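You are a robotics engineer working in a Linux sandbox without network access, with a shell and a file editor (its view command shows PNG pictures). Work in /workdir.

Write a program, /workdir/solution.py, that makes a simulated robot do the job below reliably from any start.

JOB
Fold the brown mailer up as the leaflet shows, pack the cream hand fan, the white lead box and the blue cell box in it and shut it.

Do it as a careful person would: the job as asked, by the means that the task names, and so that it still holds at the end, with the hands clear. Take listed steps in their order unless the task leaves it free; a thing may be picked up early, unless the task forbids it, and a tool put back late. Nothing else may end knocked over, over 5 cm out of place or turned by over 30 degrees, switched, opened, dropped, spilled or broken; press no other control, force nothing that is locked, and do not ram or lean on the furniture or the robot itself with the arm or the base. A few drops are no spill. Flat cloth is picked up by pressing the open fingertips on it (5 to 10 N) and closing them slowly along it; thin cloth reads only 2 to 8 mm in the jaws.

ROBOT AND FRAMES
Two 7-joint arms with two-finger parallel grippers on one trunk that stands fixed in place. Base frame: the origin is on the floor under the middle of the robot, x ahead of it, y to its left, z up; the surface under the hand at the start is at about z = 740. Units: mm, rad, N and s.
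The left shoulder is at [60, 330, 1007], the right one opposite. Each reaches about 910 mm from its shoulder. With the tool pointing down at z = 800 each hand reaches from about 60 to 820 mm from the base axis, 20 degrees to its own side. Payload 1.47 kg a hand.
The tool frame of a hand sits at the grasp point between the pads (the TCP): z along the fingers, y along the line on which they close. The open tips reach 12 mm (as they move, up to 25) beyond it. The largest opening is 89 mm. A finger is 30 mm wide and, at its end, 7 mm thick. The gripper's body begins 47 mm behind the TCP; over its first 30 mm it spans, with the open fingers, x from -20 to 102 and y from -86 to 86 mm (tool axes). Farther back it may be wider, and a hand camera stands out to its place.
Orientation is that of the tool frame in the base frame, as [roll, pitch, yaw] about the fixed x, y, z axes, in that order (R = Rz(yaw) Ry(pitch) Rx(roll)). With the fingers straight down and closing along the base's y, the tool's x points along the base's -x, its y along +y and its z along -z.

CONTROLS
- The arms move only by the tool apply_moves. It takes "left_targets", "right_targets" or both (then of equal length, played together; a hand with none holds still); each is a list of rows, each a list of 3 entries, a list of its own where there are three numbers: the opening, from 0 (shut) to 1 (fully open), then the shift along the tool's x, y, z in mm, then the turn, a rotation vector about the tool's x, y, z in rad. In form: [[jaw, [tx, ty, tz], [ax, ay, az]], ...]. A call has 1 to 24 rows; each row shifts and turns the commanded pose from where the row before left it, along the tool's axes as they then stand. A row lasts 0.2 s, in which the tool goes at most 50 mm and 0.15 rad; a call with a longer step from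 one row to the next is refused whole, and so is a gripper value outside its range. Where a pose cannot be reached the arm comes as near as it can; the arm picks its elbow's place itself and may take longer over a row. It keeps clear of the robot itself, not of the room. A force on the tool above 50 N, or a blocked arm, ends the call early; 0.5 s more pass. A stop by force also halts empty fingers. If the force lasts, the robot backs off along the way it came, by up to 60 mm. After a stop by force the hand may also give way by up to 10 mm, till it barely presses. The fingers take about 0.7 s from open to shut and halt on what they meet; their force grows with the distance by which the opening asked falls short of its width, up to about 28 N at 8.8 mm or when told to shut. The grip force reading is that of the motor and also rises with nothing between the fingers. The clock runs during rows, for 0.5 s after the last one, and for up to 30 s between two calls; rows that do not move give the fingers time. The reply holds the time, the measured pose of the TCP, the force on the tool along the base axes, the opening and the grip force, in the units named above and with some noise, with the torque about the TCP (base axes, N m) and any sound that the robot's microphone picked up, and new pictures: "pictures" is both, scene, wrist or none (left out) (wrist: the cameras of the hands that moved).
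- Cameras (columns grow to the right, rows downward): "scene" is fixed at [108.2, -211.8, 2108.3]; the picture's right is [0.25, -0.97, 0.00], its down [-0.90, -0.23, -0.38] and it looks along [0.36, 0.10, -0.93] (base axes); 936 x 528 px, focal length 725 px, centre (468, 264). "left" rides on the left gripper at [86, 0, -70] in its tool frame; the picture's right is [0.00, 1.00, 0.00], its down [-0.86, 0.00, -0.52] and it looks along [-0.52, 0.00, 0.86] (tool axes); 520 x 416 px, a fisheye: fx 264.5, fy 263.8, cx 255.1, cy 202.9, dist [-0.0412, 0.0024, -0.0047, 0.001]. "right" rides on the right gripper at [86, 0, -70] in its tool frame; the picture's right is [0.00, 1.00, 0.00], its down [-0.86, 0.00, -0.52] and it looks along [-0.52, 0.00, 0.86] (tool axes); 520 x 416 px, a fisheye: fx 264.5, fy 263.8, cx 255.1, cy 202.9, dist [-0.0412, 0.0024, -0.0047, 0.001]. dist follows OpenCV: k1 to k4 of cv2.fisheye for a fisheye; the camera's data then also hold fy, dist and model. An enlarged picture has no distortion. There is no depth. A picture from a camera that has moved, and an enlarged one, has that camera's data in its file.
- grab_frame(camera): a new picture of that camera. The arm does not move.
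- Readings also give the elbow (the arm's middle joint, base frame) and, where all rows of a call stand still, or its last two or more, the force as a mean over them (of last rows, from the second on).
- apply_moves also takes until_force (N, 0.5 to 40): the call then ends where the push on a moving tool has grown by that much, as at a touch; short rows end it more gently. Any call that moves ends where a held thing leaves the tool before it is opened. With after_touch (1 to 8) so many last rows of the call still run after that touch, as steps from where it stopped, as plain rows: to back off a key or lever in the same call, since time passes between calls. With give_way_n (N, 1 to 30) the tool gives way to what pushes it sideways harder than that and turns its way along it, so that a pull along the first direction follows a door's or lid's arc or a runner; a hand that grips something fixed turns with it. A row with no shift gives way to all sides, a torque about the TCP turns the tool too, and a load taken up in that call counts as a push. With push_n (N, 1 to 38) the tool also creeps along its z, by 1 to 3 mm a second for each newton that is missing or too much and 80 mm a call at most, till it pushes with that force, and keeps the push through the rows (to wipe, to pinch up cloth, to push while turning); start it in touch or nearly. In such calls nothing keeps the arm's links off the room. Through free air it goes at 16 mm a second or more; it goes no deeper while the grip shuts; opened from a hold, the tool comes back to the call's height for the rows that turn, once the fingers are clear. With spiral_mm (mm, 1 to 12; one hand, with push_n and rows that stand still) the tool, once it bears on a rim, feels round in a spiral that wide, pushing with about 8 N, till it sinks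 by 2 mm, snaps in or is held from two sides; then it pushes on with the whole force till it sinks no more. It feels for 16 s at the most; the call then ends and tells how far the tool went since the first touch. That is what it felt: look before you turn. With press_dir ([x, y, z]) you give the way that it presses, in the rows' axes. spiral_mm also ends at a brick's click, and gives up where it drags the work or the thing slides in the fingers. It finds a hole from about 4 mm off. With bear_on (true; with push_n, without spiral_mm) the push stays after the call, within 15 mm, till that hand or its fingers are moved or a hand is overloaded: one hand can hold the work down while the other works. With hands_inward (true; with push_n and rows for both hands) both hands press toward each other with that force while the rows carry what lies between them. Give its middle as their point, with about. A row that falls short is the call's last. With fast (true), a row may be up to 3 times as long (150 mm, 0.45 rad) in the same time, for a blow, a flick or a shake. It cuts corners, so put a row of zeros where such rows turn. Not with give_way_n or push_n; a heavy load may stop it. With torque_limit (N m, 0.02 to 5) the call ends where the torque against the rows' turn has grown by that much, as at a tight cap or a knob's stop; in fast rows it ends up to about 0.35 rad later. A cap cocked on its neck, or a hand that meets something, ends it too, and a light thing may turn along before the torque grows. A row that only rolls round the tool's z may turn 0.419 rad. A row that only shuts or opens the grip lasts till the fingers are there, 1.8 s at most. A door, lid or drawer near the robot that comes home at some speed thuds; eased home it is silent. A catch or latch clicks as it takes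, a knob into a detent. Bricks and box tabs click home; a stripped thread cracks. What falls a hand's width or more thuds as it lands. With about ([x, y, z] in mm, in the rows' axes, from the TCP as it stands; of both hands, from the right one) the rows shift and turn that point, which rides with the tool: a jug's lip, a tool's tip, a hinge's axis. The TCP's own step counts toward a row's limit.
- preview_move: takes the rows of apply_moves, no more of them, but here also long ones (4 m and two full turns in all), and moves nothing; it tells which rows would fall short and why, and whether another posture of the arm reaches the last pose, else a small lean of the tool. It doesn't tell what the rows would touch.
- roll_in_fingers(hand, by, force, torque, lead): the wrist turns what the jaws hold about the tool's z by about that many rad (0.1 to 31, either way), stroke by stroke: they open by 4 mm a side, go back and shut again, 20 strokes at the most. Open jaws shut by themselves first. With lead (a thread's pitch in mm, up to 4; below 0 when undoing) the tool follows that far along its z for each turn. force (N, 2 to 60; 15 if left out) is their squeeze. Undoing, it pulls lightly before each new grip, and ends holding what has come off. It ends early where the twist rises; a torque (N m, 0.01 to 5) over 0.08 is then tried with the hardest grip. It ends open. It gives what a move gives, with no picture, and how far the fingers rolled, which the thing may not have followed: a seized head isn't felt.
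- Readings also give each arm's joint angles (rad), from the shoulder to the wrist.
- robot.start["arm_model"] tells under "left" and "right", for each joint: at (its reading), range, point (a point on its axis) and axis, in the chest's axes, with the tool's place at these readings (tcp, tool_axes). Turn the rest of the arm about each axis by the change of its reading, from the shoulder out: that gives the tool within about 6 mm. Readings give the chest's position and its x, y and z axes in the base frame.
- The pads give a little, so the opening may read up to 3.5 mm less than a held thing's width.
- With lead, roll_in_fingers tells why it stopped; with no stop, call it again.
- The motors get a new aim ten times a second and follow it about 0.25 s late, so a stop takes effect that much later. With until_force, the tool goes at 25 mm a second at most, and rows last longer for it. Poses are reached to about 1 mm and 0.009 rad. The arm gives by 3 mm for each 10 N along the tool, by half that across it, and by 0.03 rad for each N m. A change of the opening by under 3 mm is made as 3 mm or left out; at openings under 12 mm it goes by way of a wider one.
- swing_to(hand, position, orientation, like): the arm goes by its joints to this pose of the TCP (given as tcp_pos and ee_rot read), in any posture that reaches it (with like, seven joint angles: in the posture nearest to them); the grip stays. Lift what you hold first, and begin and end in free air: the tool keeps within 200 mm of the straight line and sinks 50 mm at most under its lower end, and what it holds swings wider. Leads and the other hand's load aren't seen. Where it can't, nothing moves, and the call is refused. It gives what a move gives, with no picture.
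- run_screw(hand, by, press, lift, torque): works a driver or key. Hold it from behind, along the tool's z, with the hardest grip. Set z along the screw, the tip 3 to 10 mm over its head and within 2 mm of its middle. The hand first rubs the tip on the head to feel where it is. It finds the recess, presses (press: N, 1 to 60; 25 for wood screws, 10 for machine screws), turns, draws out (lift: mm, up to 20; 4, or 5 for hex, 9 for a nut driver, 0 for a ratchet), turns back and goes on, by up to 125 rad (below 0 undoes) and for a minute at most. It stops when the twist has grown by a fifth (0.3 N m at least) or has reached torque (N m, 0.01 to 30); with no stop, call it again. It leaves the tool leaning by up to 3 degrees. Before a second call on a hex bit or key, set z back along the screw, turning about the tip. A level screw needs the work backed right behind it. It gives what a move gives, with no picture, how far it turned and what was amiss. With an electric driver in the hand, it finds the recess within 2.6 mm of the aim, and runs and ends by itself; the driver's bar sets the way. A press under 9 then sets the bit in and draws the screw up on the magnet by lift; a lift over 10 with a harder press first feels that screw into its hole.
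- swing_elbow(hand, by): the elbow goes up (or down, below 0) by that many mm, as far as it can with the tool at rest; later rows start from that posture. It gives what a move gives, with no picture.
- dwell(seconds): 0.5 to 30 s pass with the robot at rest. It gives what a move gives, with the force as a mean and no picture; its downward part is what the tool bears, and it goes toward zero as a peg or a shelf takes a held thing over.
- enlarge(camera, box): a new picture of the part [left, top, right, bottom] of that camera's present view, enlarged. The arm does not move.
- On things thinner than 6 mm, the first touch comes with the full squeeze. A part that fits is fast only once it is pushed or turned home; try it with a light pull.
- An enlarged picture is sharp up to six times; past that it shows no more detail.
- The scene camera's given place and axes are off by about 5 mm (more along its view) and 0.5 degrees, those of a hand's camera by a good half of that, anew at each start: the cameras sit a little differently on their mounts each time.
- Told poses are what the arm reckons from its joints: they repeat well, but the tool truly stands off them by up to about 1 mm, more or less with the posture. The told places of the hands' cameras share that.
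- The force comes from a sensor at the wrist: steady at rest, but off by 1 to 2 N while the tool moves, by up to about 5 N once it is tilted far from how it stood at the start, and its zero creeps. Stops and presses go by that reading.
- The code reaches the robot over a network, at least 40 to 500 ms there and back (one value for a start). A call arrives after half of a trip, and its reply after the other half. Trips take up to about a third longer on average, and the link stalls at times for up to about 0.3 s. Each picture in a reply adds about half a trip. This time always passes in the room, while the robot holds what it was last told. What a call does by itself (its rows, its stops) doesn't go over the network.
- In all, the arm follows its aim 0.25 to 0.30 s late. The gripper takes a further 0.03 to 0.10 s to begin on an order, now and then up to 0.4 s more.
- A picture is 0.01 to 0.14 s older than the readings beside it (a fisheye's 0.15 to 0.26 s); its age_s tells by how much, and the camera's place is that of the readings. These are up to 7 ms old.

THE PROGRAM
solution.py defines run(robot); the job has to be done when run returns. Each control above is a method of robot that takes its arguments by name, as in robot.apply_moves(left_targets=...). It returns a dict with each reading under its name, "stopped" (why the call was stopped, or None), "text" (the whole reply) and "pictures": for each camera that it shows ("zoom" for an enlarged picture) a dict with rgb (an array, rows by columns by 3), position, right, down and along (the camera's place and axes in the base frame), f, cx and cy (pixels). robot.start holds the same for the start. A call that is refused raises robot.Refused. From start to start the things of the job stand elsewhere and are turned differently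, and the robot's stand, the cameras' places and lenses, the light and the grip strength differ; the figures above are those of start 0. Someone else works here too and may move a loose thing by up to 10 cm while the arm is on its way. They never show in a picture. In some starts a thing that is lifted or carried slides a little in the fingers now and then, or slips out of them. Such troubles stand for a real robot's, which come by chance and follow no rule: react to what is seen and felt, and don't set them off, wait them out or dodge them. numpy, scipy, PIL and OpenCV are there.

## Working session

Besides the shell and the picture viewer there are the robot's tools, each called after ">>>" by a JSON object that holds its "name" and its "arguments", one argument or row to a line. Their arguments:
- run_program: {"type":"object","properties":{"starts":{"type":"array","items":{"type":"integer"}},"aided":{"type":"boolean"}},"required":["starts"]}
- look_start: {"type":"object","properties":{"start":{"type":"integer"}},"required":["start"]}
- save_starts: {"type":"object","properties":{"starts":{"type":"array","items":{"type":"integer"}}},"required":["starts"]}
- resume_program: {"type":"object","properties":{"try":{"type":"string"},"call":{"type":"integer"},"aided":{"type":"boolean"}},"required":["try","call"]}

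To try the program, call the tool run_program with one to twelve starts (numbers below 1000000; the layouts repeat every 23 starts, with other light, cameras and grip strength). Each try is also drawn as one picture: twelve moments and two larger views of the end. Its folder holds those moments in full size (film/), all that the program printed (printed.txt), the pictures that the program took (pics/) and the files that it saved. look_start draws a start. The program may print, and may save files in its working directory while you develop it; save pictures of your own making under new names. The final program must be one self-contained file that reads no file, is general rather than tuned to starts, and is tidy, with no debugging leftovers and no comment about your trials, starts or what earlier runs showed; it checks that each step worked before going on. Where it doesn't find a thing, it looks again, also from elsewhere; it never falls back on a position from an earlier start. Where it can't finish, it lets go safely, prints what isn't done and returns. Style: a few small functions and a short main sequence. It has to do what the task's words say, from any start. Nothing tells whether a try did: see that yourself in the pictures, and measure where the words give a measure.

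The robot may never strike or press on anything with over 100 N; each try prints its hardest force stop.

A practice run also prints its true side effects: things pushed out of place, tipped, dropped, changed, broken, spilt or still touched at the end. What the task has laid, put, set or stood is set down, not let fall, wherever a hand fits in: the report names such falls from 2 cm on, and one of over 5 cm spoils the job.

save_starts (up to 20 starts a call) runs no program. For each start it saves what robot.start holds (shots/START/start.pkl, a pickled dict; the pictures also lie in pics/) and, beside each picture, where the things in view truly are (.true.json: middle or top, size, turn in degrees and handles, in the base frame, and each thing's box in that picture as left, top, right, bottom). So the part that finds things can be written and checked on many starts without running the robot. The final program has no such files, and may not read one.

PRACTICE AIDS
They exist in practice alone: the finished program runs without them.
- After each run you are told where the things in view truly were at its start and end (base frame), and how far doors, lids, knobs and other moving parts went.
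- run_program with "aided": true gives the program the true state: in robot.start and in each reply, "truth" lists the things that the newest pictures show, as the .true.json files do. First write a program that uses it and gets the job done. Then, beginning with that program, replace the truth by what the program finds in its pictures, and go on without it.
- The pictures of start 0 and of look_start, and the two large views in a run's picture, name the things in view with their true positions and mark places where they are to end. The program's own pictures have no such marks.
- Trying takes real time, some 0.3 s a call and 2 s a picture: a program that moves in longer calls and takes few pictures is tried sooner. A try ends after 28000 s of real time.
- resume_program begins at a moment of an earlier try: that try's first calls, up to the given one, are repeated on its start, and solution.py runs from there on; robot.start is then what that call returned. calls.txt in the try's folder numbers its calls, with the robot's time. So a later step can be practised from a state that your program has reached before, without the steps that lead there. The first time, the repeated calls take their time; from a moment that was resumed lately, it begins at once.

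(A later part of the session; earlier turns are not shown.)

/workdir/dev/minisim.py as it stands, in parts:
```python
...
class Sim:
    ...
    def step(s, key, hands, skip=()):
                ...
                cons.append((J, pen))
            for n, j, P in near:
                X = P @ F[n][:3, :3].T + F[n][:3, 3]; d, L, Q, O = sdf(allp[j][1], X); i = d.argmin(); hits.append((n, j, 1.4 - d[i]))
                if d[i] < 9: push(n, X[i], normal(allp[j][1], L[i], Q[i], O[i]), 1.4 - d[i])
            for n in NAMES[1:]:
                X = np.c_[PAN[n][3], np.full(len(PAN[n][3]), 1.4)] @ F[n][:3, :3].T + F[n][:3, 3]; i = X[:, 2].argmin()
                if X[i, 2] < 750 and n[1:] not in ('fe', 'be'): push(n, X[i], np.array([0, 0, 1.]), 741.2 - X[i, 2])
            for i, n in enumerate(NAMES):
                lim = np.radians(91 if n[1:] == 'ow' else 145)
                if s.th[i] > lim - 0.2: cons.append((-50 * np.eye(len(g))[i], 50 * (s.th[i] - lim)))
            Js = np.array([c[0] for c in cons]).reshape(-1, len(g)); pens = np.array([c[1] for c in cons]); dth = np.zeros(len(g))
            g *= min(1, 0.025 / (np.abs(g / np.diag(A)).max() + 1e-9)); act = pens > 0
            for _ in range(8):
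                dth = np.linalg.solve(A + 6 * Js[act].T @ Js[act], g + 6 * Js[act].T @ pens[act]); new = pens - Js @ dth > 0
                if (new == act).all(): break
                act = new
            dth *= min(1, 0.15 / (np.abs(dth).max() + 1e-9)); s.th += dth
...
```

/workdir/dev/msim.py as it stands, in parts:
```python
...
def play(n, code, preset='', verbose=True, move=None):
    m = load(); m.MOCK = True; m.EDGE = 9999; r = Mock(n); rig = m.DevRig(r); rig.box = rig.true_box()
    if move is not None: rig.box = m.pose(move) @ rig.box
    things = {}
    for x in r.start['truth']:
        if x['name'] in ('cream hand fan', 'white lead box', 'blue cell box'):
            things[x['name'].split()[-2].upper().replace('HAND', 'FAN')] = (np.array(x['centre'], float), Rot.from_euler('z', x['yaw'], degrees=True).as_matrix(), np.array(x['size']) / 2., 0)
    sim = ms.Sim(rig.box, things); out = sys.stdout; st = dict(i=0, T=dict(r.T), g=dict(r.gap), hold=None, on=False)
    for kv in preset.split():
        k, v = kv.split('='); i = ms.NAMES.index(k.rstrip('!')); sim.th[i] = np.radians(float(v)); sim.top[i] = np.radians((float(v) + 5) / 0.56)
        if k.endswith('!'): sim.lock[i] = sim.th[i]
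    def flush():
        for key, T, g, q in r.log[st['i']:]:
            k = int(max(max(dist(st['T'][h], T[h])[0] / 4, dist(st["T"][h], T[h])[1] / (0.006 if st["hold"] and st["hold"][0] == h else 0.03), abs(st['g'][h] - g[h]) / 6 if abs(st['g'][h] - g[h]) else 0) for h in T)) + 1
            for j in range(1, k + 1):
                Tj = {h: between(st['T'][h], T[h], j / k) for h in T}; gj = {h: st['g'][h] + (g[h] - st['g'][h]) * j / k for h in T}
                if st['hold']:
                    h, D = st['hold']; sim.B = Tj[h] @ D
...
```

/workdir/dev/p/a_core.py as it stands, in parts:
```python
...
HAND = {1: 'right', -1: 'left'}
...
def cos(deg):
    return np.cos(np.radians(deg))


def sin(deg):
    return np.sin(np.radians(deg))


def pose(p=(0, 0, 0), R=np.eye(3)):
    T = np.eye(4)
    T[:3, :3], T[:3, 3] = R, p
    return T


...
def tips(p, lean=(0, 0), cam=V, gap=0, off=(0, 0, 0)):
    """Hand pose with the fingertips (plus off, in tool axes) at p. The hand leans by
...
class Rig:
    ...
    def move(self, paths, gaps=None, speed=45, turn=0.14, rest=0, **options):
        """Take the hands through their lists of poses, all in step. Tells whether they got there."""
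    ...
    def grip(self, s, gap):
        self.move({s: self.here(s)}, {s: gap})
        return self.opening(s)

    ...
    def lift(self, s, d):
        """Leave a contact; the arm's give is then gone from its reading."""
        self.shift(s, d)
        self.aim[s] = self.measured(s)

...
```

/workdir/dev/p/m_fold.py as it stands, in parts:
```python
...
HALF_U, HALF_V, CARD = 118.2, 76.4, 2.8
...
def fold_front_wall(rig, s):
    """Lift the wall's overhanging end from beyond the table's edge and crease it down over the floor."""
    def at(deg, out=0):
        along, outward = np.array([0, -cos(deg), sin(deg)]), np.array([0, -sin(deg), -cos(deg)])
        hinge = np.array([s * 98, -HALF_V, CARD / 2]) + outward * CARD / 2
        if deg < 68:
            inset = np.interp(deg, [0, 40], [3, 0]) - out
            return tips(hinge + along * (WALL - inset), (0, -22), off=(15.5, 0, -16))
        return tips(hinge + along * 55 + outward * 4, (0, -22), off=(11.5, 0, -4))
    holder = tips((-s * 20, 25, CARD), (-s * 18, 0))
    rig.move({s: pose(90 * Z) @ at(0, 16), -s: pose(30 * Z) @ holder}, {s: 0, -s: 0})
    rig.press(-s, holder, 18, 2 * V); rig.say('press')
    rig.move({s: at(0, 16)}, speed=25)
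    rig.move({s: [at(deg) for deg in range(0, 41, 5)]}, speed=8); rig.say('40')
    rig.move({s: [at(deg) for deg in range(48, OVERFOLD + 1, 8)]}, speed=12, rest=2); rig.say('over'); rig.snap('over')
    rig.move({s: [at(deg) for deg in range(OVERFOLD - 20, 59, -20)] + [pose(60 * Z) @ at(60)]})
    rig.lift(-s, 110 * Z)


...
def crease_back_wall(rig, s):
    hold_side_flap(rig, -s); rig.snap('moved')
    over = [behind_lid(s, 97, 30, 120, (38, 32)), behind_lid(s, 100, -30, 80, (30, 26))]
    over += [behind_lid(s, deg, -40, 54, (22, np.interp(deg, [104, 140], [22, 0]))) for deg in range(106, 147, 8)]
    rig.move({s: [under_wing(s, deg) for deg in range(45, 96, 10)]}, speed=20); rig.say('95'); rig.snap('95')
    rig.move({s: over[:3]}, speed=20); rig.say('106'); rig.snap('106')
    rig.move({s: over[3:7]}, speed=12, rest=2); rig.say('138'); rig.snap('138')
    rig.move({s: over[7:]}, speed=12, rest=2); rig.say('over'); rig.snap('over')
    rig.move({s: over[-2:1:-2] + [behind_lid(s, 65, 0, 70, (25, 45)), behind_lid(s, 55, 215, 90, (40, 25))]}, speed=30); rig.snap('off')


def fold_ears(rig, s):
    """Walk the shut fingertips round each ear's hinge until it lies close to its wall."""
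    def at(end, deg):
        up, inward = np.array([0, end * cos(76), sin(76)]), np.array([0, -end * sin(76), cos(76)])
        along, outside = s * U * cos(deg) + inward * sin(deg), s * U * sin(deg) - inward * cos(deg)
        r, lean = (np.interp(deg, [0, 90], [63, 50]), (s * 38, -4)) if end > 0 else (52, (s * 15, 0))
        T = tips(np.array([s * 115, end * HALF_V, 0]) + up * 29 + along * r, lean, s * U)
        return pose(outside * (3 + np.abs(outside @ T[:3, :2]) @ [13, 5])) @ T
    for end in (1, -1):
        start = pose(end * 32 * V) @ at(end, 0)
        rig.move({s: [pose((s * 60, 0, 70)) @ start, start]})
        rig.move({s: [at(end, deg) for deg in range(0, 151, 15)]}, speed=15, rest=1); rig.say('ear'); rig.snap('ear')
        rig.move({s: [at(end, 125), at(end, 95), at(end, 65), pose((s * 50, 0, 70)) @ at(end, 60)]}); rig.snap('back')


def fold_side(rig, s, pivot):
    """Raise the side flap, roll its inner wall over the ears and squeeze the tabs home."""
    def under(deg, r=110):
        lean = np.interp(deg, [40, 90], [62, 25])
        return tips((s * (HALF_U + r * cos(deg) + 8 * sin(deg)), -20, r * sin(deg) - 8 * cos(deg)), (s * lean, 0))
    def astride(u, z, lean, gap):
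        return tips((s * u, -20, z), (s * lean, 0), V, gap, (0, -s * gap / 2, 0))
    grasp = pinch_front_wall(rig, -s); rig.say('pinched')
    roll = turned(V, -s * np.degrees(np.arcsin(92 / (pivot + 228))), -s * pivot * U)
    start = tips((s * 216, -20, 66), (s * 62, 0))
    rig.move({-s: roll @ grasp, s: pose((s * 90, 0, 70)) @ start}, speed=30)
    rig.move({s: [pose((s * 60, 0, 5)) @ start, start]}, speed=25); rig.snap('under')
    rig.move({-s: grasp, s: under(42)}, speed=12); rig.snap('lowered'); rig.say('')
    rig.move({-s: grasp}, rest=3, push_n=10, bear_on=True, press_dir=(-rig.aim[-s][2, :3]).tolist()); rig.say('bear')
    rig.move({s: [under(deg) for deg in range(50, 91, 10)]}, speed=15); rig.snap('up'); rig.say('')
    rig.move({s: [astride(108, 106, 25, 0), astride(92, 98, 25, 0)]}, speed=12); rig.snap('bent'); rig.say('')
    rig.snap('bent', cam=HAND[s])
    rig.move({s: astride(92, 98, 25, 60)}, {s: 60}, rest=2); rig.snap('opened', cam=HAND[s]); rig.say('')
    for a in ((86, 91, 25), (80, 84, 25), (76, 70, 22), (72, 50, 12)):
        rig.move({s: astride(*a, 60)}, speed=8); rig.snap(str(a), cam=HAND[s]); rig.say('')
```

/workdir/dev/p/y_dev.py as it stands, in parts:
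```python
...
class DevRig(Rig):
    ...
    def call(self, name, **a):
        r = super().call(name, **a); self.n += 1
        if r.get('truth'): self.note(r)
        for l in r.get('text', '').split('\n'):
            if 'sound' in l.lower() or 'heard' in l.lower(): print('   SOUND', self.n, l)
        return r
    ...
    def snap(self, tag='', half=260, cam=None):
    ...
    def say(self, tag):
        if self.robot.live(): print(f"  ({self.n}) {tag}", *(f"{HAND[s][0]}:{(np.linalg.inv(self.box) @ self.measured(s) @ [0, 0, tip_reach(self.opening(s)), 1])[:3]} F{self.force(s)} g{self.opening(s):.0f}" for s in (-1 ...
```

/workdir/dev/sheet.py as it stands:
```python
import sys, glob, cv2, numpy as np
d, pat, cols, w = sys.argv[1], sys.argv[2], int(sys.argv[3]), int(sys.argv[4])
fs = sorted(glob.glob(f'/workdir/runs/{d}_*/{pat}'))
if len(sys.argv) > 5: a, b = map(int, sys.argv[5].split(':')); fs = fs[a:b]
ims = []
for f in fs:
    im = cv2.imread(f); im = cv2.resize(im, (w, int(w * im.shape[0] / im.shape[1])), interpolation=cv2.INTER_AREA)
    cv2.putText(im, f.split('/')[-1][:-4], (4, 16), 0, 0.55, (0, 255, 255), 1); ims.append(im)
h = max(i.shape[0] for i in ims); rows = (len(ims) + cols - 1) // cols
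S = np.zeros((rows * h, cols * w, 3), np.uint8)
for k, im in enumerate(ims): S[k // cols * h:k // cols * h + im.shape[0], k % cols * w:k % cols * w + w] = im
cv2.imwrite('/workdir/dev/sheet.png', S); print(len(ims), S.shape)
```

>>> {"name": "resume_program", "arguments": {
  "try": "029_start5",
  "call": 96,
  "aided": true
}}

```text
start 5: the program ran to its end; ended at 157 s after 12 calls; force stops 0; side effects: mailer front is still touched; mailer left inner is still touched; picture: runs/030_start5/film.png
truly, at the start (base frame, mm): brown mailer middle [514.0, 52.0, 741.0], turned -69.0 degrees; cream hand fan middle [646.0, 377.0, 761.0], turned -78.0 degrees; brown mailer inside top [518.0, 54.0, 743.0], turned -69.0 degrees; white lead box middle [451.0, -251.0, 750.0], turned 117.0 degrees; blue cell box middle [658.0, -346.0, 751.0], turned -169.0 degrees; brown mailer left wall top middle [445.0, 229.0, 741.0], turned to 0.0 degrees (shut 90.0, open 0.0); brown mailer left outer wall middle [458.0, 194.0, 741.0], turned to 0.0 degrees (shut 90.0, open 0.0); brown mailer left inner wall middle [432.0, 263.0, 741.0], turned to 0.0 degrees (shut 90.0, open 0.0); brown mailer left front ear middle [358.0, 152.0, 741.0], turned to -0.0 degrees (shut 90.0, open 0.0); brown mailer right front ear middle [467.0, -127.0, 741.0], turned to -0.0 degrees (shut 90.0, open 0.0); brown mailer left back ear middle [561.0, 232.0, 741.0], turned to 0.0 degrees (shut 90.0, open 0.0); brown mailer right wall top middle [583.0, -125.0, 741.0], turned to 0.0 degrees (shut 90.0, open 0.0); brown mailer right inner wall middle [596.0, -159.0, 741.0], turned to 0.0 degrees (shut 90.0, open 0.0); brown mailer right outer wall middle [569.0, -90.0, 741.0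], turned to 0.0 degrees (shut 90.0, open 0.0); brown mailer front wall middle [411.0, 12.0, 741.0], turned to 0.0 degrees (shut 90.0, open 0.0); brown mailer back wall middle [617.0, 92.0, 741.0], turned to -0.0 degrees (shut 90.0, open 0.0)
truly, at the end (base frame, mm): brown mailer middle [499.0, 45.0, 741.0], turned -72.0 degrees; cream hand fan middle [646.0, 377.0, 761.0], turned -78.0 degrees; brown mailer inside top [503.0, 47.0, 743.0], turned -72.0 degrees; white lead box middle [451.0, -251.0, 750.0], turned 117.0 degrees; blue cell box middle [658.0, -346.0, 751.0], turned -169.0 degrees; brown mailer left wall top middle [463.0, 156.0, 811.0], turned to 58.3 degrees (shut 90.0, open 0.0); brown mailer left inner wall middle [474.0, 124.0, 825.0], turned to 12.0 degrees (shut 90.0, open 0.0); brown mailer left outer wall middle [463.0, 159.0, 776.0], turned to 89.1 degrees (shut 90.0, open 0.0); brown mailer left front ear middle [424.0, 142.0, 774.0], turned to 89.6 degrees (shut 90.0, open 0.0); brown mailer right front ear middle [496.0, -83.0, 774.0], turned to 78.8 degrees (shut 90.0, open 0.0); brown mailer front wall middle [426.0, 22.0, 775.0], turned to 89.7 degrees (shut 90.0, open 0.0); brown mailer left back ear middle [526.0, 161.0, 785.0], turned to 111.5 degrees (shut 90.0, open 0.0); brown mailer right outer wall middle [546.0, -100.0, 742.0], turned to 0.6 degrees (shut 90.0, open 0.0); brown mailer right back ear middle [594.0, -55.0, 785.0], turned to 74.0 degrees (shut 90.0, open 0.0); brown mailer back wall middle [586.0, 73.0, 773.0], turned to 65.3 degrees (shut 90.0, open 0.0); brown mailer right wall top middle [557.0, -135.0, 742.0], turned to 1.0 degrees (shut 90.0, open 0.0)
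truly, parts that move: brown mailer left wall top turns from 90 (shut) to 0 (open) degrees: 0 at the start, 0 to 58.3 on the way, 58.3 at the end; brown mailer left outer wall turns from 90 (shut) to 0 (open) degrees: 0 at the start, 0 to 90.4 on the way, 89.1 at the end; brown mailer left inner wall turns from 90 (shut) to 0 (open) degrees: 0 at the start, 0 to 13.1 on the way, 12 at the end; brown mailer left front ear turns from 90 (shut) to 0 (open) degrees: -0 at the start, -0 to 90.1 on the way, 89.6 at the end; brown mailer right front ear turns from 90 (shut) to 0 (open) degrees: -0 at the start, -0 to 79.1 on the way, 78.8 at the end; brown mailer left back ear turns from 90 (shut) to 0 (open) degrees: 0 at the start, 0 to 111.5 on the way, 111.5 at the end; brown mailer right wall top turns from 90 (shut) to 0 (open) degrees: 0 at the start, 0 to 1.5 on the way, 1 at the end; brown mailer right inner wall turns from 90 (shut) to 0 (open) degrees: 0 at the start, 0 to 1.3 on the way, 1.3 at the end
[96] bent t=149 d=(2,2,0) 0deg t0 fw=90 lbe=100 lfe=90 liw=13 llw=10 low=90 lwt=33 rbe=74 rfe=79 row=1 rwt=1
  (96)  l:[-93.  -19.6  96.9] F[-3.7 -0.7  1.4] g0 r:[ 60.6 -75.2  41.2] F[ 0.8 -1.4  9.6] g3
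[97] bent t=149 d=(2,2,1) 0deg t0 fw=90 lbe=100 lfe=90 liw=13 llw=10 low=90 lwt=33 rbe=74 rfe=79 row=1 rwt=1
[99] opened t=151 d=(4,2,0) 0deg t0 fw=90 lbe=98 lfe=90 liw=8 llw=10 low=90 lwt=27 rbe=74 rfe=79 row=1 rwt=1
  (99)  l:[-118.8  -19.6   84.3] F[-2.2 -0.9  0.7] g61 r:[ 62.  -74.9  41. ] F[ 2.  -1.1  9.7] g3
[101] (86, 91, 25) t=152 d=(4,2,0) 0deg t0 fw=90 lbe=100 lfe=90 liw=11 llw=10 low=90 lwt=34 rbe=74 rfe=79 row=1 rwt=1
  (101)  l:[-112.6  -19.3   79.9] F[-0.9 -1.4  4.3] g62 r:[ 62.  -74.9  41. ] F[ 1.6 -1.   8.8] g3
[103] (80, 84, 25) t=154 d=(4,2,0) 0deg t0 fw=90 lbe=104 lfe=90 liw=12 llw=10 low=90 lwt=43 rbe=74 rfe=79 row=1 rwt=1
  (103)  l:[-106.1  -18.7   73.7] F[-0.2 -1.3  5.8] g62 r:[ 62.  -74.9  40.9] F[ 1.6 -0.8  9.2] g3
[105] (76, 70, 22) t=155 d=(4,2,0) 0deg t0 bw=64 fw=90 lbe=109 lfe=90 liw=11 low=90 lwt=53 rbe=74 rfe=79 row=1 rwt=1
  (105)  l:[-102.2  -18.    62.2] F[0.4 0.2 6. ] g63 r:[ 61.8 -75.   40.7] F[ 2.3 -1.2  8.9] g3
[107] (72, 50, 12) t=156 d=(4,2,0) 0deg t0 bw=65 fw=90 lbe=111 lfe=90 liw=12 low=89 lwt=58 rbe=74 rfe=79 row=1 rwt=1
  (107)  l:[-98.8 -17.9  48.4] F[ 1.5 -0.3  7.2] g65 r:[ 61.7 -74.9  40.5] F[ 2.6 -1.2 10.1] g3
[108] side t=156 d=(4,2,0) 0deg t0 bw=65 fw=90 lbe=111 lfe=90 liw=12 low=89 lwt=58 rbe=74 rfe=79 row=1 rwt=1
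```

```bash
cd /workdir; python3 dev/sheet.py 030 'pics/*left*.png' 3 520; ls runs/030*/pics
```

```text
6 (832, 1560, 3)
124_zoom.json
124_zoom.png
125_left.json
125_left.png
127_left.json
127_left.png
129_left.json
129_left.png
131_left.json
131_left.png
133_left.json
133_left.png
135_left.json
135_left.png
136_zoom.json
136_zoom.png
```

View /workdir/dev/sheet.png

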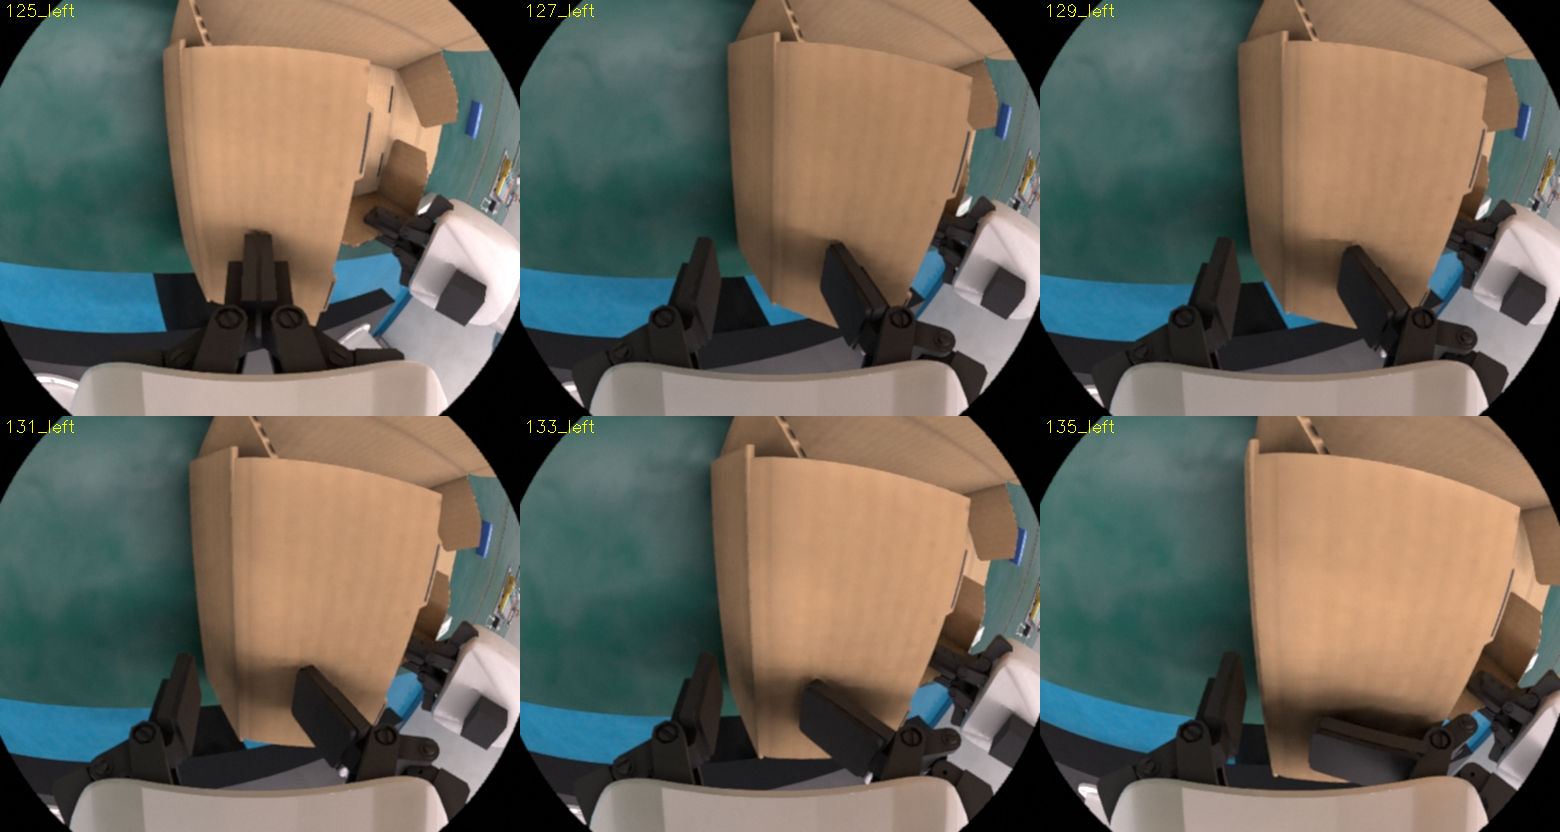

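```bash
cd /workdir; python3 - <<'E'
p='dev/p/m_fold.py'; s=open(p).read()
i=s.index("    rig.snap('bent', cam=HAND[s])")
s=s[:i]+'''    def over(deg):
        r, off = 42, 3 + 6 * abs(cos(deg))
        return tips((s * (112 - r * sin(deg) + off * cos(deg)), -20, 70 + r * cos(deg) + off * sin(deg)), (s * np.interp(deg, [60, 150], [25, -12]), 0))
    for a in ((60, 75, 90), (100, 110, 120), (130, 140), (150, 160), (168,), (175,), (182,), (188,)):
        rig.move({s: [over(deg) for deg in a]}, speed=8); rig.snap(str(a), cam=HAND[s]); rig.say('')
    rig.move({s: [over(160), pose(90 * Z) @ over(160)]})
    rig.grip(-s, 50); rig.lift(-s, 90 * Z)
'''
open(p,'w').write(s)
E
dev/rp 029 96
```

```text
REPLAY = ('029_start5', 96)
```

>>> {"name": "resume_program", "arguments": {
  "try": "029_start5",
  "call": 96,
  "aided": true
}}

```text
start 5: the program ran to its end; ended at 169 s after 20 calls; force stops 8, the hardest at 65 N; side effects: mailer left inner is still touched; picture: runs/031_start5/film.png
truly, at the start (base frame, mm): brown mailer middle [514.0, 52.0, 741.0], turned -69.0 degrees; cream hand fan middle [646.0, 377.0, 761.0], turned -78.0 degrees; brown mailer inside top [518.0, 54.0, 743.0], turned -69.0 degrees; white lead box middle [451.0, -251.0, 750.0], turned 117.0 degrees; blue cell box middle [658.0, -346.0, 751.0], turned -169.0 degrees; brown mailer left wall top middle [445.0, 229.0, 741.0], turned to 0.0 degrees (shut 90.0, open 0.0); brown mailer left outer wall middle [458.0, 194.0, 741.0], turned to 0.0 degrees (shut 90.0, open 0.0); brown mailer left inner wall middle [432.0, 263.0, 741.0], turned to 0.0 degrees (shut 90.0, open 0.0); brown mailer left front ear middle [358.0, 152.0, 741.0], turned to -0.0 degrees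 (shut 90.0, open 0.0); brown mailer right front ear middle [467.0, -127.0, 741.0], turned to -0.0 degrees (shut 90.0, open 0.0); brown mailer left back ear middle [561.0, 232.0, 741.0], turned to 0.0 degrees (shut 90.0, open 0.0); brown mailer right wall top middle [583.0, -125.0, 741.0], turned to 0.0 degrees (shut 90.0, open 0.0); brown mailer right inner wall middle [596.0, -159.0, 741.0], turned to 0.0 degrees (shut 90.0, open 0.0); brown mailer right outer wall middle [569.0, -90.0, 741.0], turned to 0.0 degrees (shut 90.0, open 0.0); brown mailer front wall middle [411.0, 12.0, 741.0], turned to 0.0 degrees (shut 90.0, open 0.0); brown mailer back wall middle [617.0, 92.0, 741.0], turned to -0.0 degrees (shut 90.0, open 0.0)
truly, at the end (base frame, mm): brown mailer middle [503.0, 44.0, 741.0], turned -72.0 degrees; cream hand fan middle [646.0, 377.0, 761.0], turned -78.0 degrees; brown mailer inside top [507.0, 45.0, 743.0], turned -72.0 degrees; white lead box middle [451.0, -251.0, 750.0], turned 117.0 degrees; blue cell box middle [658.0, -346.0, 751.0], turned -169.0 degrees; brown mailer left inner wall middle [479.0, 119.0, 814.0], turned to 48.7 degrees (shut 90.0, open 0.0); brown mailer left wall top middle [468.0, 153.0, 812.0], turned to 41.3 degrees (shut 90.0, open 0.0); brown mailer left front ear middle [429.0, 132.0, 775.0], turned to 104.3 degrees (shut 90.0, open 0.0); brown mailer left outer wall middle [467.0, 156.0, 776.0], turned to 90.8 degrees (shut 90.0, open 0.0); brown mailer left back ear middle [528.0, 153.0, 781.0], turned to 122.2 degrees (shut 90.0, open 0.0); brown mailer front wall middle [430.0, 20.0, 775.0], turned to 88.9 degrees (shut 90.0, open 0.0); brown mailer right front ear middle [499.0, -85.0, 775.0], turned to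 78.8 degrees (shut 90.0, open 0.0); brown mailer back wall middle [585.0, 70.0, 774.0], turned to 74.5 degrees (shut 90.0, open 0.0); brown mailer left lid wing middle [569.0, 204.0, 883.0], turned to 10.0 degrees (shut 90.0, open 0.0); brown mailer lid middle [613.0, 79.0, 879.0], turned to -0.3 degrees (shut 90.0, open 0.0); brown mailer right back ear middle [591.0, -59.0, 782.0], turned to 74.0 degrees (shut 90.0, open 0.0)
truly, parts that move: brown mailer left wall top turns from 90 (shut) to 0 (open) degrees: 0 at the start, 0 to 50.8 on the way, 41.3 at the end; brown mailer left outer wall turns from 90 (shut) to 0 (open) degrees: 0 at the start, 0 to 91.2 on the way, 90.8 at the end; brown mailer left inner wall turns from 90 (shut) to 0 (open) degrees: 0 at the start, 0 to 48.7 on the way, 48.7 at the end; brown mailer left front ear turns from 90 (shut) to 0 (open) degrees: -0 at the start, -0 to 118.6 on the way, 104.3 at the end; brown mailer right front ear turns from 90 (shut) to 0 (open) degrees: -0 at the start, -0 to 78.9 on the way, 78.8 at the end; brown mailer left back ear turns from 90 (shut) to 0 (open) degrees: 0 at the start, 0 to 122.2 on the way, 122.2 at the end; brown mailer right wall top turns from 90 (shut) to 0 (open) degrees: 0 at the start, 0 to 1 on the way, 1 at the end; brown mailer right inner wall turns from 90 (shut) to 0 (open) degrees: 0 at the start, 0 to 0 on the way, 0 at the end
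ow 6 (left hand): the force on the tool passed its limit at 65 N (the readings are from after the stop); the commanded pose is now the measured one
[102] (130, 140) t=155 d=(5,4,0) 0deg t0 bw=69 fw=90 lbe=115 lfe=109 liw=35 low=91 lwt=44 rbe=74 rfe=79 rwt=1
  (102)  l:[-67.2 -15.3  82.9] F[-2.1 -1.2  6.1] g0 r:[ 63.7 -73.7  41.1] F[ 0.3 -0.1  1.5] g3
SHORT 156.6 stopped in row 6 (left hand): the force on the tool passed its limit at 62 N (the readings are from after the stop); the commanded pose is now the measured one
[104] (150, 160) t=157 d=(5,4,0) 0deg t0 bw=70 fw=89 lbe=116 lfe=110 liw=39 low=91 lwt=42 rbe=74 rfe=79 rwt=1
  (104)  l:[-66.1 -14.2  81.6] F[-3.  -1.4  7.4] g0 r:[ 63.9 -73.2  41. ] F[ 2.   0.8 -2. ] g3
SHORT 158.6 stopped in row 7 (left hand): the force on the tool passed its limit at 57 N (the readings are from after the stop); the commanded pose is now the measured one
[106] (168,) t=159 d=(7,4,0) 0deg t0 bw=70 fw=89 lbe=117 lfe=102 liw=42 llw=10 low=91 lwt=42 rbe=74 rfe=79
  (106)  l:[-65.4 -13.4  80.3] F[-2.5 -1.7  6.8] g0 r:[ 64.5 -72.9  40.7] F[ 0.4  0.9 -1. ] g3
SHORT 160.5 stopped in row 7 (left hand): the force on the tool passed its limit at 59 N (the readings are from after the stop); the commanded pose is now the measured one
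[108] (175,) t=160 d=(7,5,0) 0deg t0 bw=71 fw=89 lbe=118 lfe=98 liw=45 llw=10 low=91 lwt=40 rbe=74 rfe=79
  (108)  l:[-65.1 -12.6  79.1] F[-2.2 -1.1  6.3] g0 r:[ 64.6 -72.6  40.8] F[ 0.7  0.9 -1.8] g3
SHORT 162.7 stopped in row 8 (left hand): the force on the tool passed its limit at 59 N (the readings are from after the stop); the commanded pose is now the measured one
[110] (182,) t=163 d=(6,4,1) 0deg t0 bw=72 fw=89 lbe=119 lfe=94 liw=47 llw=10 low=90 lwt=40 rbe=74 rfe=79
  (110)  l:[-65.8 -12.9  77.9] F[-1.9 -1.4  6.5] g0 r:[ 64.2 -72.7  40.7] F[-0.7  0.8 -0.2] g3
SHORT 164.8 stopped in row 8 (left hand): the force on the tool passed its limit at 58 N (the readings are from after the stop); the commanded pose is now the measured one
[112] (188,) t=165 d=(6,4,0) 0deg t0 bw=73 fw=89 lbe=120 lfe=90 liw=49 llw=10 low=90 lwt=40 rbe=74 rfe=79
  (112)  l:[-66.  -12.6  76.8] F[-1.3 -1.1  6.1] g0 r:[ 64.1 -72.5  40.7] F[-0.5 -0.3  0.7] g3
SHORT 166.1 stopped in row 3 (left hand): the force on the tool passed its limit at 57 N (the readings are from after the stop); the commanded pose is now the measured one
[116] side t=169 d=(6,5,0) 0deg t0 bw=74 fw=89 lbe=122 lfe=104 liw=49 llw=10 low=91 lwt=41 rbe=74 rfe=79
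```

```bash
cd /workdir; python3 dev/sheet.py 031 'pics/*left*.png' 4 440
```

```text
8 (704, 1760, 3)
```

View /workdir/dev/sheet.png

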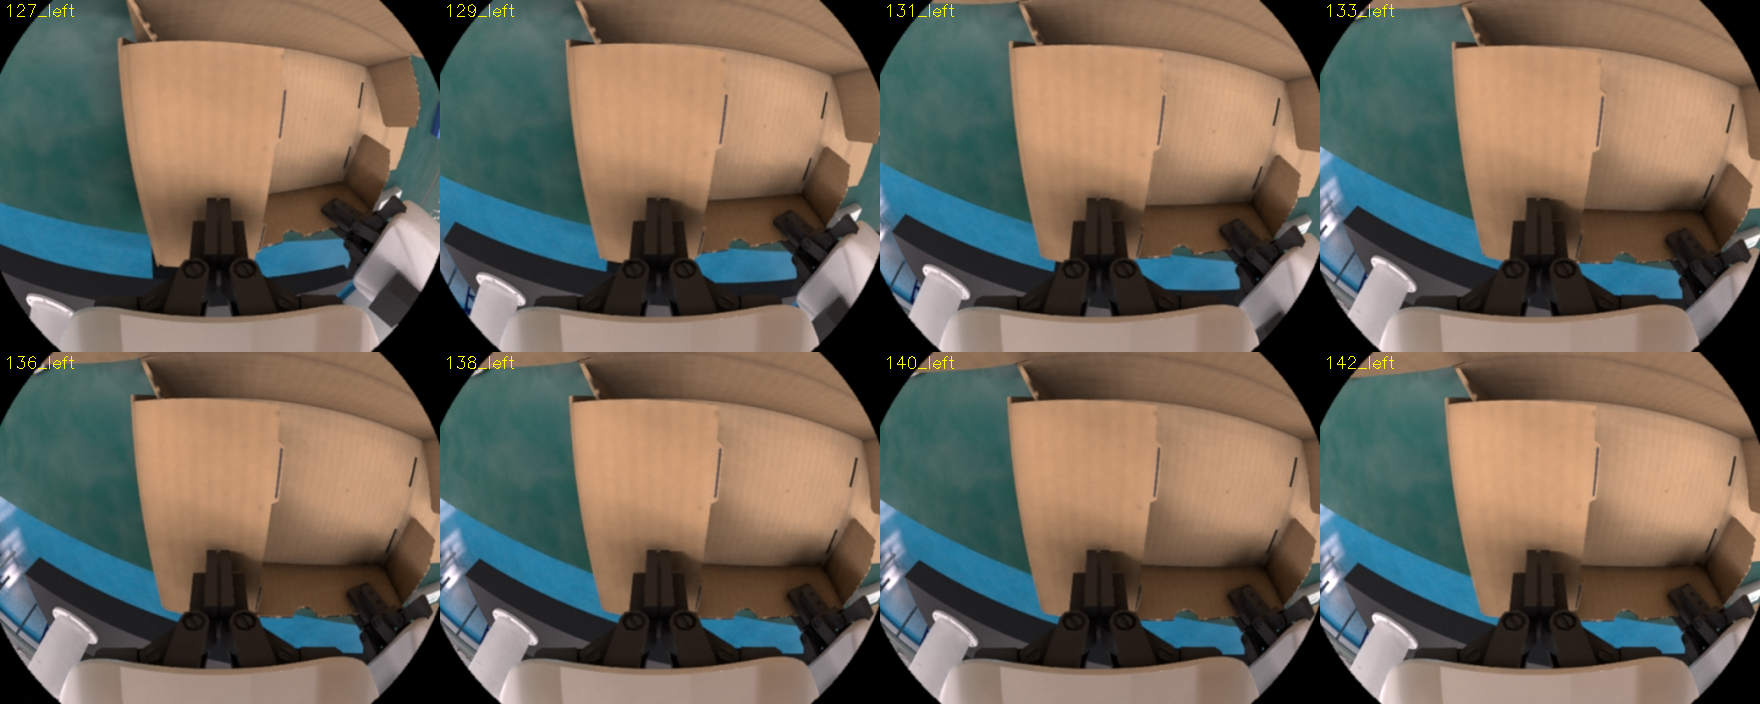

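```bash
cd /workdir; sed -n 3,8p runs/031*/printed.txt | cut -c1-200; python3 - <<'E'
p='dev/p/m_fold.py'; s=open(p).read()
s=s.replace("for deg in range(106, 147, 8)]","for deg in range(106, 171, 8)]")
s=s.replace("rig.say('over'); rig.snap('over')\n    rig.move({s: over[-2:1:-2]","rig.say('over'); rig.snap('over')\n    for _ in range(3): rig.call('dwell', seconds=4); rig.say('dwell')\n    rig.move({s: over[-2:1:-2]")
i=s.index("def fold_ears"); j=s.index("def fold_side")
s=s[:i]+'''def fold_ears(rig, s):
    """Walk the shut fingertips round each ear's hinge until it lies close to its wall."""
    def at(end, deg):
        wall = 87 if end > 0 else 76
        up, inward = np.array([0, end * cos(wall), sin(wall)]), np.array([0, -end * sin(wall), cos(wall)])
        along, outside = s * U * cos(deg) + inward * sin(deg), s * U * sin(deg) - inward * cos(deg)
        r, lean = (np.interp(deg, [-60, 0, 90], [52, 63, 50]), (s * 38, np.interp(deg, [-60, 0, 120], [15, -4, -12]))) if end > 0 else (52, (s * 15, 0))
        T = tips(np.array([s * 115, end * HALF_V, 0]) + up * 29 + along * r, lean, s * U)
        return pose(outside * (3 + np.abs(outside @ T[:3, :2]) @ [13, 5])) @ T
    for end, first in ((1, -75), (-1, -30)):
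        rig.move({s: [pose((s * 110, end * 10, 80)) @ at(end, first), pose((0, end * 10, 60)) @ at(end, first), at(end, first)]})
        rig.move({s: [at(end, deg) for deg in range(first, 166, 15)]}, speed=15, rest=1); rig.say('ear'); rig.snap('ear')
        rig.move({s: [at(end, 125), at(end, 95), at(end, 65), pose((s * 50, 0, 70)) @ at(end, 60)]}); rig.snap('back')


'''+s[j:]
s=s.replace("range(first, 166, 15)","range(first, 151, 15)")
open(p,'w').write(s)
p='dev/minisim.py'; s=open(p).read()
s=s.replace("else 145)","else 176)")
open(p,'w').write(s)
p='dev/msim.py'; s=open(p).read()
s=s.replace("sim.top[i] = np.radians((float(v) + 5) / 0.56)","(sim.top if float(v) > 0 else sim.low)[i] = np.radians((float(v) + 5 * np.sign(float(v))) / 0.56)")
open(p,'w').write(s)
E
dev/rp 027 59; python3 dev/msim.py 5 'rig.swing(s, behind_lid(s, 55, 215, 90, (40, 25))); fold_ears(rig, s)' 'fw=74 bw=87 llw=10 lbe=-42'
```

```text
[98] (60, 75, 90) t=152 d=(3,2,0) 0deg t0 bw=67 fw=89 lbe=117 lfe=119 liw=26 low=91 lwt=51 rbe=74 rfe=79 rwt=1
  (98)  l:[-70.2 -18.   83. ] F[-10.2  -6.4  22.4] g0 r:[ 61.6 -74.9  41.1] F[ 2.3 -1.8  9.9] g3
SHORT 153.2 stopped in row 3 (left hand): the force on the tool passed its limit at 57 N (the readings are from after the stop); the commanded pose is now the measured one
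[100] (100, 110, 120) t=153 d=(4,3,0) 0deg t0 bw=68 fw=90 lbe=115 lfe=109 liw=30 low=91 lwt=47 rbe=74 rfe=79 rwt=1
  (100)  l:[-68.9 -16.4  84. ] F[-3.  -0.4  6.4] g0 r:[ 62.6 -74.4  41. ] F[ 0.3 -2.6  7.7] g3
SHORT 154.9 stopped in row 6 (left hand): the force on the tool passed its limit at 65 N (the readings are from after the stop); the commanded pose is now the measured one
REPLAY = ('027_start5', 59)
   fold_ears:227 l.cam>FAN:4.9 l.link>lbe:-0.0
   fold_ears:228 l.cam>FAN:4.0 l.pad>lbe:0.3 l.fing>lbe:0.1 l.body>llw:0.0 l.knuck>llw:-0.0 l.link>lbe:-0.0 l.link>llw:-0.5
[ear] fw=74 bw=81 lbe=146 llw=10
   fold_ears:229 l.pad>lbe:0.2 l.knuck>llw:-2.8 l.body>llw:-3.0 l.link>llw:-3.1
[back] fw=74 bw=87 lbe=35 llw=10
   fold_ears:227 l.link>lfe:-0.7
   fold_ears:228 l.pad>lfe:0.5 l.link>lfe:0.1 l.fing>lfe:0.1 l.inner>lfe:-3.7
[ear] fw=75 bw=87 lfe=149 lbe=35 llw=10
   fold_ears:229 l.pad>lfe:0.1
[back] fw=74 bw=87 lfe=79 lbe=35 llw=10
[end] fw=74 bw=87 lfe=79 lbe=35 llw=10
start 5 s=-1 34s {}
```

```bash
cd /workdir; ls dev dev/p; cat dev/p/a_core.py; cat dev/rp; cat dev/mk
```

```text
dev:
blank.png
blankview.py
e1.py
e2.py
e3.py
e4.py
e5.py
e6.py
e7.py
e8.py
g1.png
g2.png
gripview.py
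handview.py
jv.py
kin_test.py
leaf.png
lib0.py
m_fold_keep.py
minisim.py
mk
mk.sh
mock.py
msim.py
orthos.png
orthos.py
p
rp
scenes0.png
scenes1.png
scenes2.png
scenes3.png
scenes_rest.png
sheet.png
sheet.py
tape.py

dev/p:
a_core.py
m_fold.py
y_dev.py
z_run.py
import numpy as np, cv2
from scipy.spatial.transform import Rotation as Rot

TABLE = 740.0
HAND = {1: 'right', -1: 'left'}
U, V, Z = np.eye(3)


def unit(v):
    return np.asarray(v, float) / np.linalg.norm(v)


def cos(deg):
    return np.cos(np.radians(deg))


def sin(deg):
    return np.sin(np.radians(deg))


def pose(p=(0, 0, 0), R=np.eye(3)):
    T = np.eye(4)
    T[:3, :3], T[:3, 3] = R, p
    return T


def turned(axis, deg, about=(0, 0, 0)):
    R = Rot.from_rotvec(unit(axis) * np.radians(deg)).as_matrix()
    return pose(about - R @ about, R)


def step_between(A, B):
    """Shift and turn that take pose A to pose B, in A's axes."""
    D = np.linalg.inv(A) @ B
    return D[:3, 3], Rot.from_matrix(D[:3, :3]).as_rotvec()


def tip_reach(gap):
    """How far the fingertips stand beyond the TCP at this opening."""
    return np.sqrt(55 ** 2 - (gap / 2 - 8.9) ** 2) - 29.8


def tips(p, lean=(0, 0), cam=V, gap=0, off=(0, 0, 0)):
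    """Hand pose with the fingertips (plus off, in tool axes) at p. The hand leans by
    lean degrees toward +u and +v, and its camera stands out toward cam."""
    z = -unit([*np.tan(np.radians(lean)), 1])
    x = unit(cam - z * (cam @ z))
    R = np.column_stack([x, np.cross(z, x), z])
    return pose(p - R @ (np.array(off) + [0, 0, tip_reach(gap)]), R)


class Stuck(Exception):
    pass


class Rig:
    """Both arms, moved by poses given in the frame `box`."""

    def __init__(self, robot):
        self.robot, self.reading, self.box = robot, robot.start, pose((0, 0, TABLE))
        self.aim = {s: self.measured(s) for s in HAND}
        self.gap = {s: self.opening(s) for s in HAND}

    def call(self, name, **args):
        reply = getattr(self.robot, name)(**args)
        if 'left_tcp_pos' in reply:
            self.reading = reply
        return reply

    def measured(self, s):
        r, h = self.reading, HAND[s]
        return pose(r[h + '_tcp_pos'], Rot.from_euler('xyz', r[h + '_ee_rot']).as_matrix())

    def here(self, s):
        return np.linalg.inv(self.box) @ self.aim[s]

    def opening(self, s):
        return self.reading[HAND[s] + '_finger_gap']

    def force(self, s):
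        return self.box[:3, :3].T @ self.reading[HAND[s] + '_contact_force']

    def move(self, paths, gaps=None, speed=45, turn=0.14, rest=0, **options):
        """Take the hands through their lists of poses, all in step. Tells whether they got there."""
        paths = {s: [self.box @ T for T in (p if isinstance(p, list) else [p])] for s, p in paths.items()}
        self.gap.update(gaps or {})
        ways = {s: [self.aim[s]] for s in paths}
        for i in range(max(map(len, paths.values()))):
            steps = {s: step_between(ways[s][-1], p[min(i, len(p) - 1)]) for s, p in paths.items()}
            n = int(max(max(np.linalg.norm(d) / speed, np.linalg.norm(w) / turn) for d, w in steps.values()) + 0.999) or 1
            for s, (d, w) in steps.items():
                A = ways[s][-1]
                ways[s] += [A @ pose(d * k / n, Rot.from_rotvec(w * k / n).as_matrix()) for k in range(1, n + 1)]
        ways = {s: way + way[-1:] * rest for s, way in ways.items()}
        for first in range(0, len(ways[s]) - 1, 24):
            parts = {s: way[first:first + 25] for s, way in ways.items()}
            rows = {HAND[s] + '_targets': [[min(1.0, self.gap[s] / 88.8), *(x.tolist() for x in step_between(A, B))]
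                                           for A, B in zip(part, part[1:])] for s, part in parts.items()}
            reply = self.call('apply_moves', **rows, **options)
            short = bool(reply['stopped']) or 'out of reach' in reply['text']
            for s, part in parts.items():
                self.aim[s] = self.measured(s) if short or 'push_n' in options else part[-1]
            if short:
                if 'until_force' not in options: print('SHORT', reply['time'], reply['stopped'] or [l for l in reply['text'].split('\n') if 'out of reach' in l])  # DEV
                return False
        return True

    def shift(self, s, d, **options):
        return self.move({s: pose(d) @ self.here(s)}, **options)

    def grip(self, s, gap):
        self.move({s: self.here(s)}, {s: gap})
        return self.opening(s)

    def press(self, s, T, force=15, against=(0, 0, 0)):
        """Bring the tips down to T and keep bearing on what lies there, braced against a coming push."""
        self.move({s: pose(4 * Z) @ T}, speed=12)
        bear = dict(push_n=force, bear_on=True, press_dir=(-self.aim[s][2, :3]).tolist())
        self.move({s: self.here(s)}, rest=4, **bear)
        self.shift(s, (self.force(s) - against) * [0.45, 0.45, 0], rest=2, **bear)

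    def lift(self, s, d):
        """Leave a contact; the arm's give is then gone from its reading."""
        self.shift(s, d)
        self.aim[s] = self.measured(s)

    def swing(self, s, T):
        T = self.box @ T
        aside = np.arctan2(T[1, 3] + 330 * s, T[0, 3] - 60)
        self.call('swing_to', hand=HAND[s], position=T[:3, 3].tolist(), like=[s * aside + 0.2, 0.1, -0.2, 2.1, 0, 1.0, s * aside * s],
                  orientation=Rot.from_matrix(T[:3, :3]).as_euler('xyz').tolist())
        self.aim[s] = self.measured(s)

#!/bin/bash
# rp RUN N : set the replay point (no arguments: none) and build
cd /workdir
if [ -z "$1" ]; then v=None; else v="('$(basename $(ls -d runs/$1* | head -1))', $2)"; fi
sed -i "s/^REPLAY = .*/REPLAY = $v/" dev/p/y_dev.py; dev/mk; grep ^REPLAY solution.py
#!/bin/bash
cat /workdir/dev/p/*.py > /workdir/solution.py && python3 -m py_compile /workdir/solution.py
```

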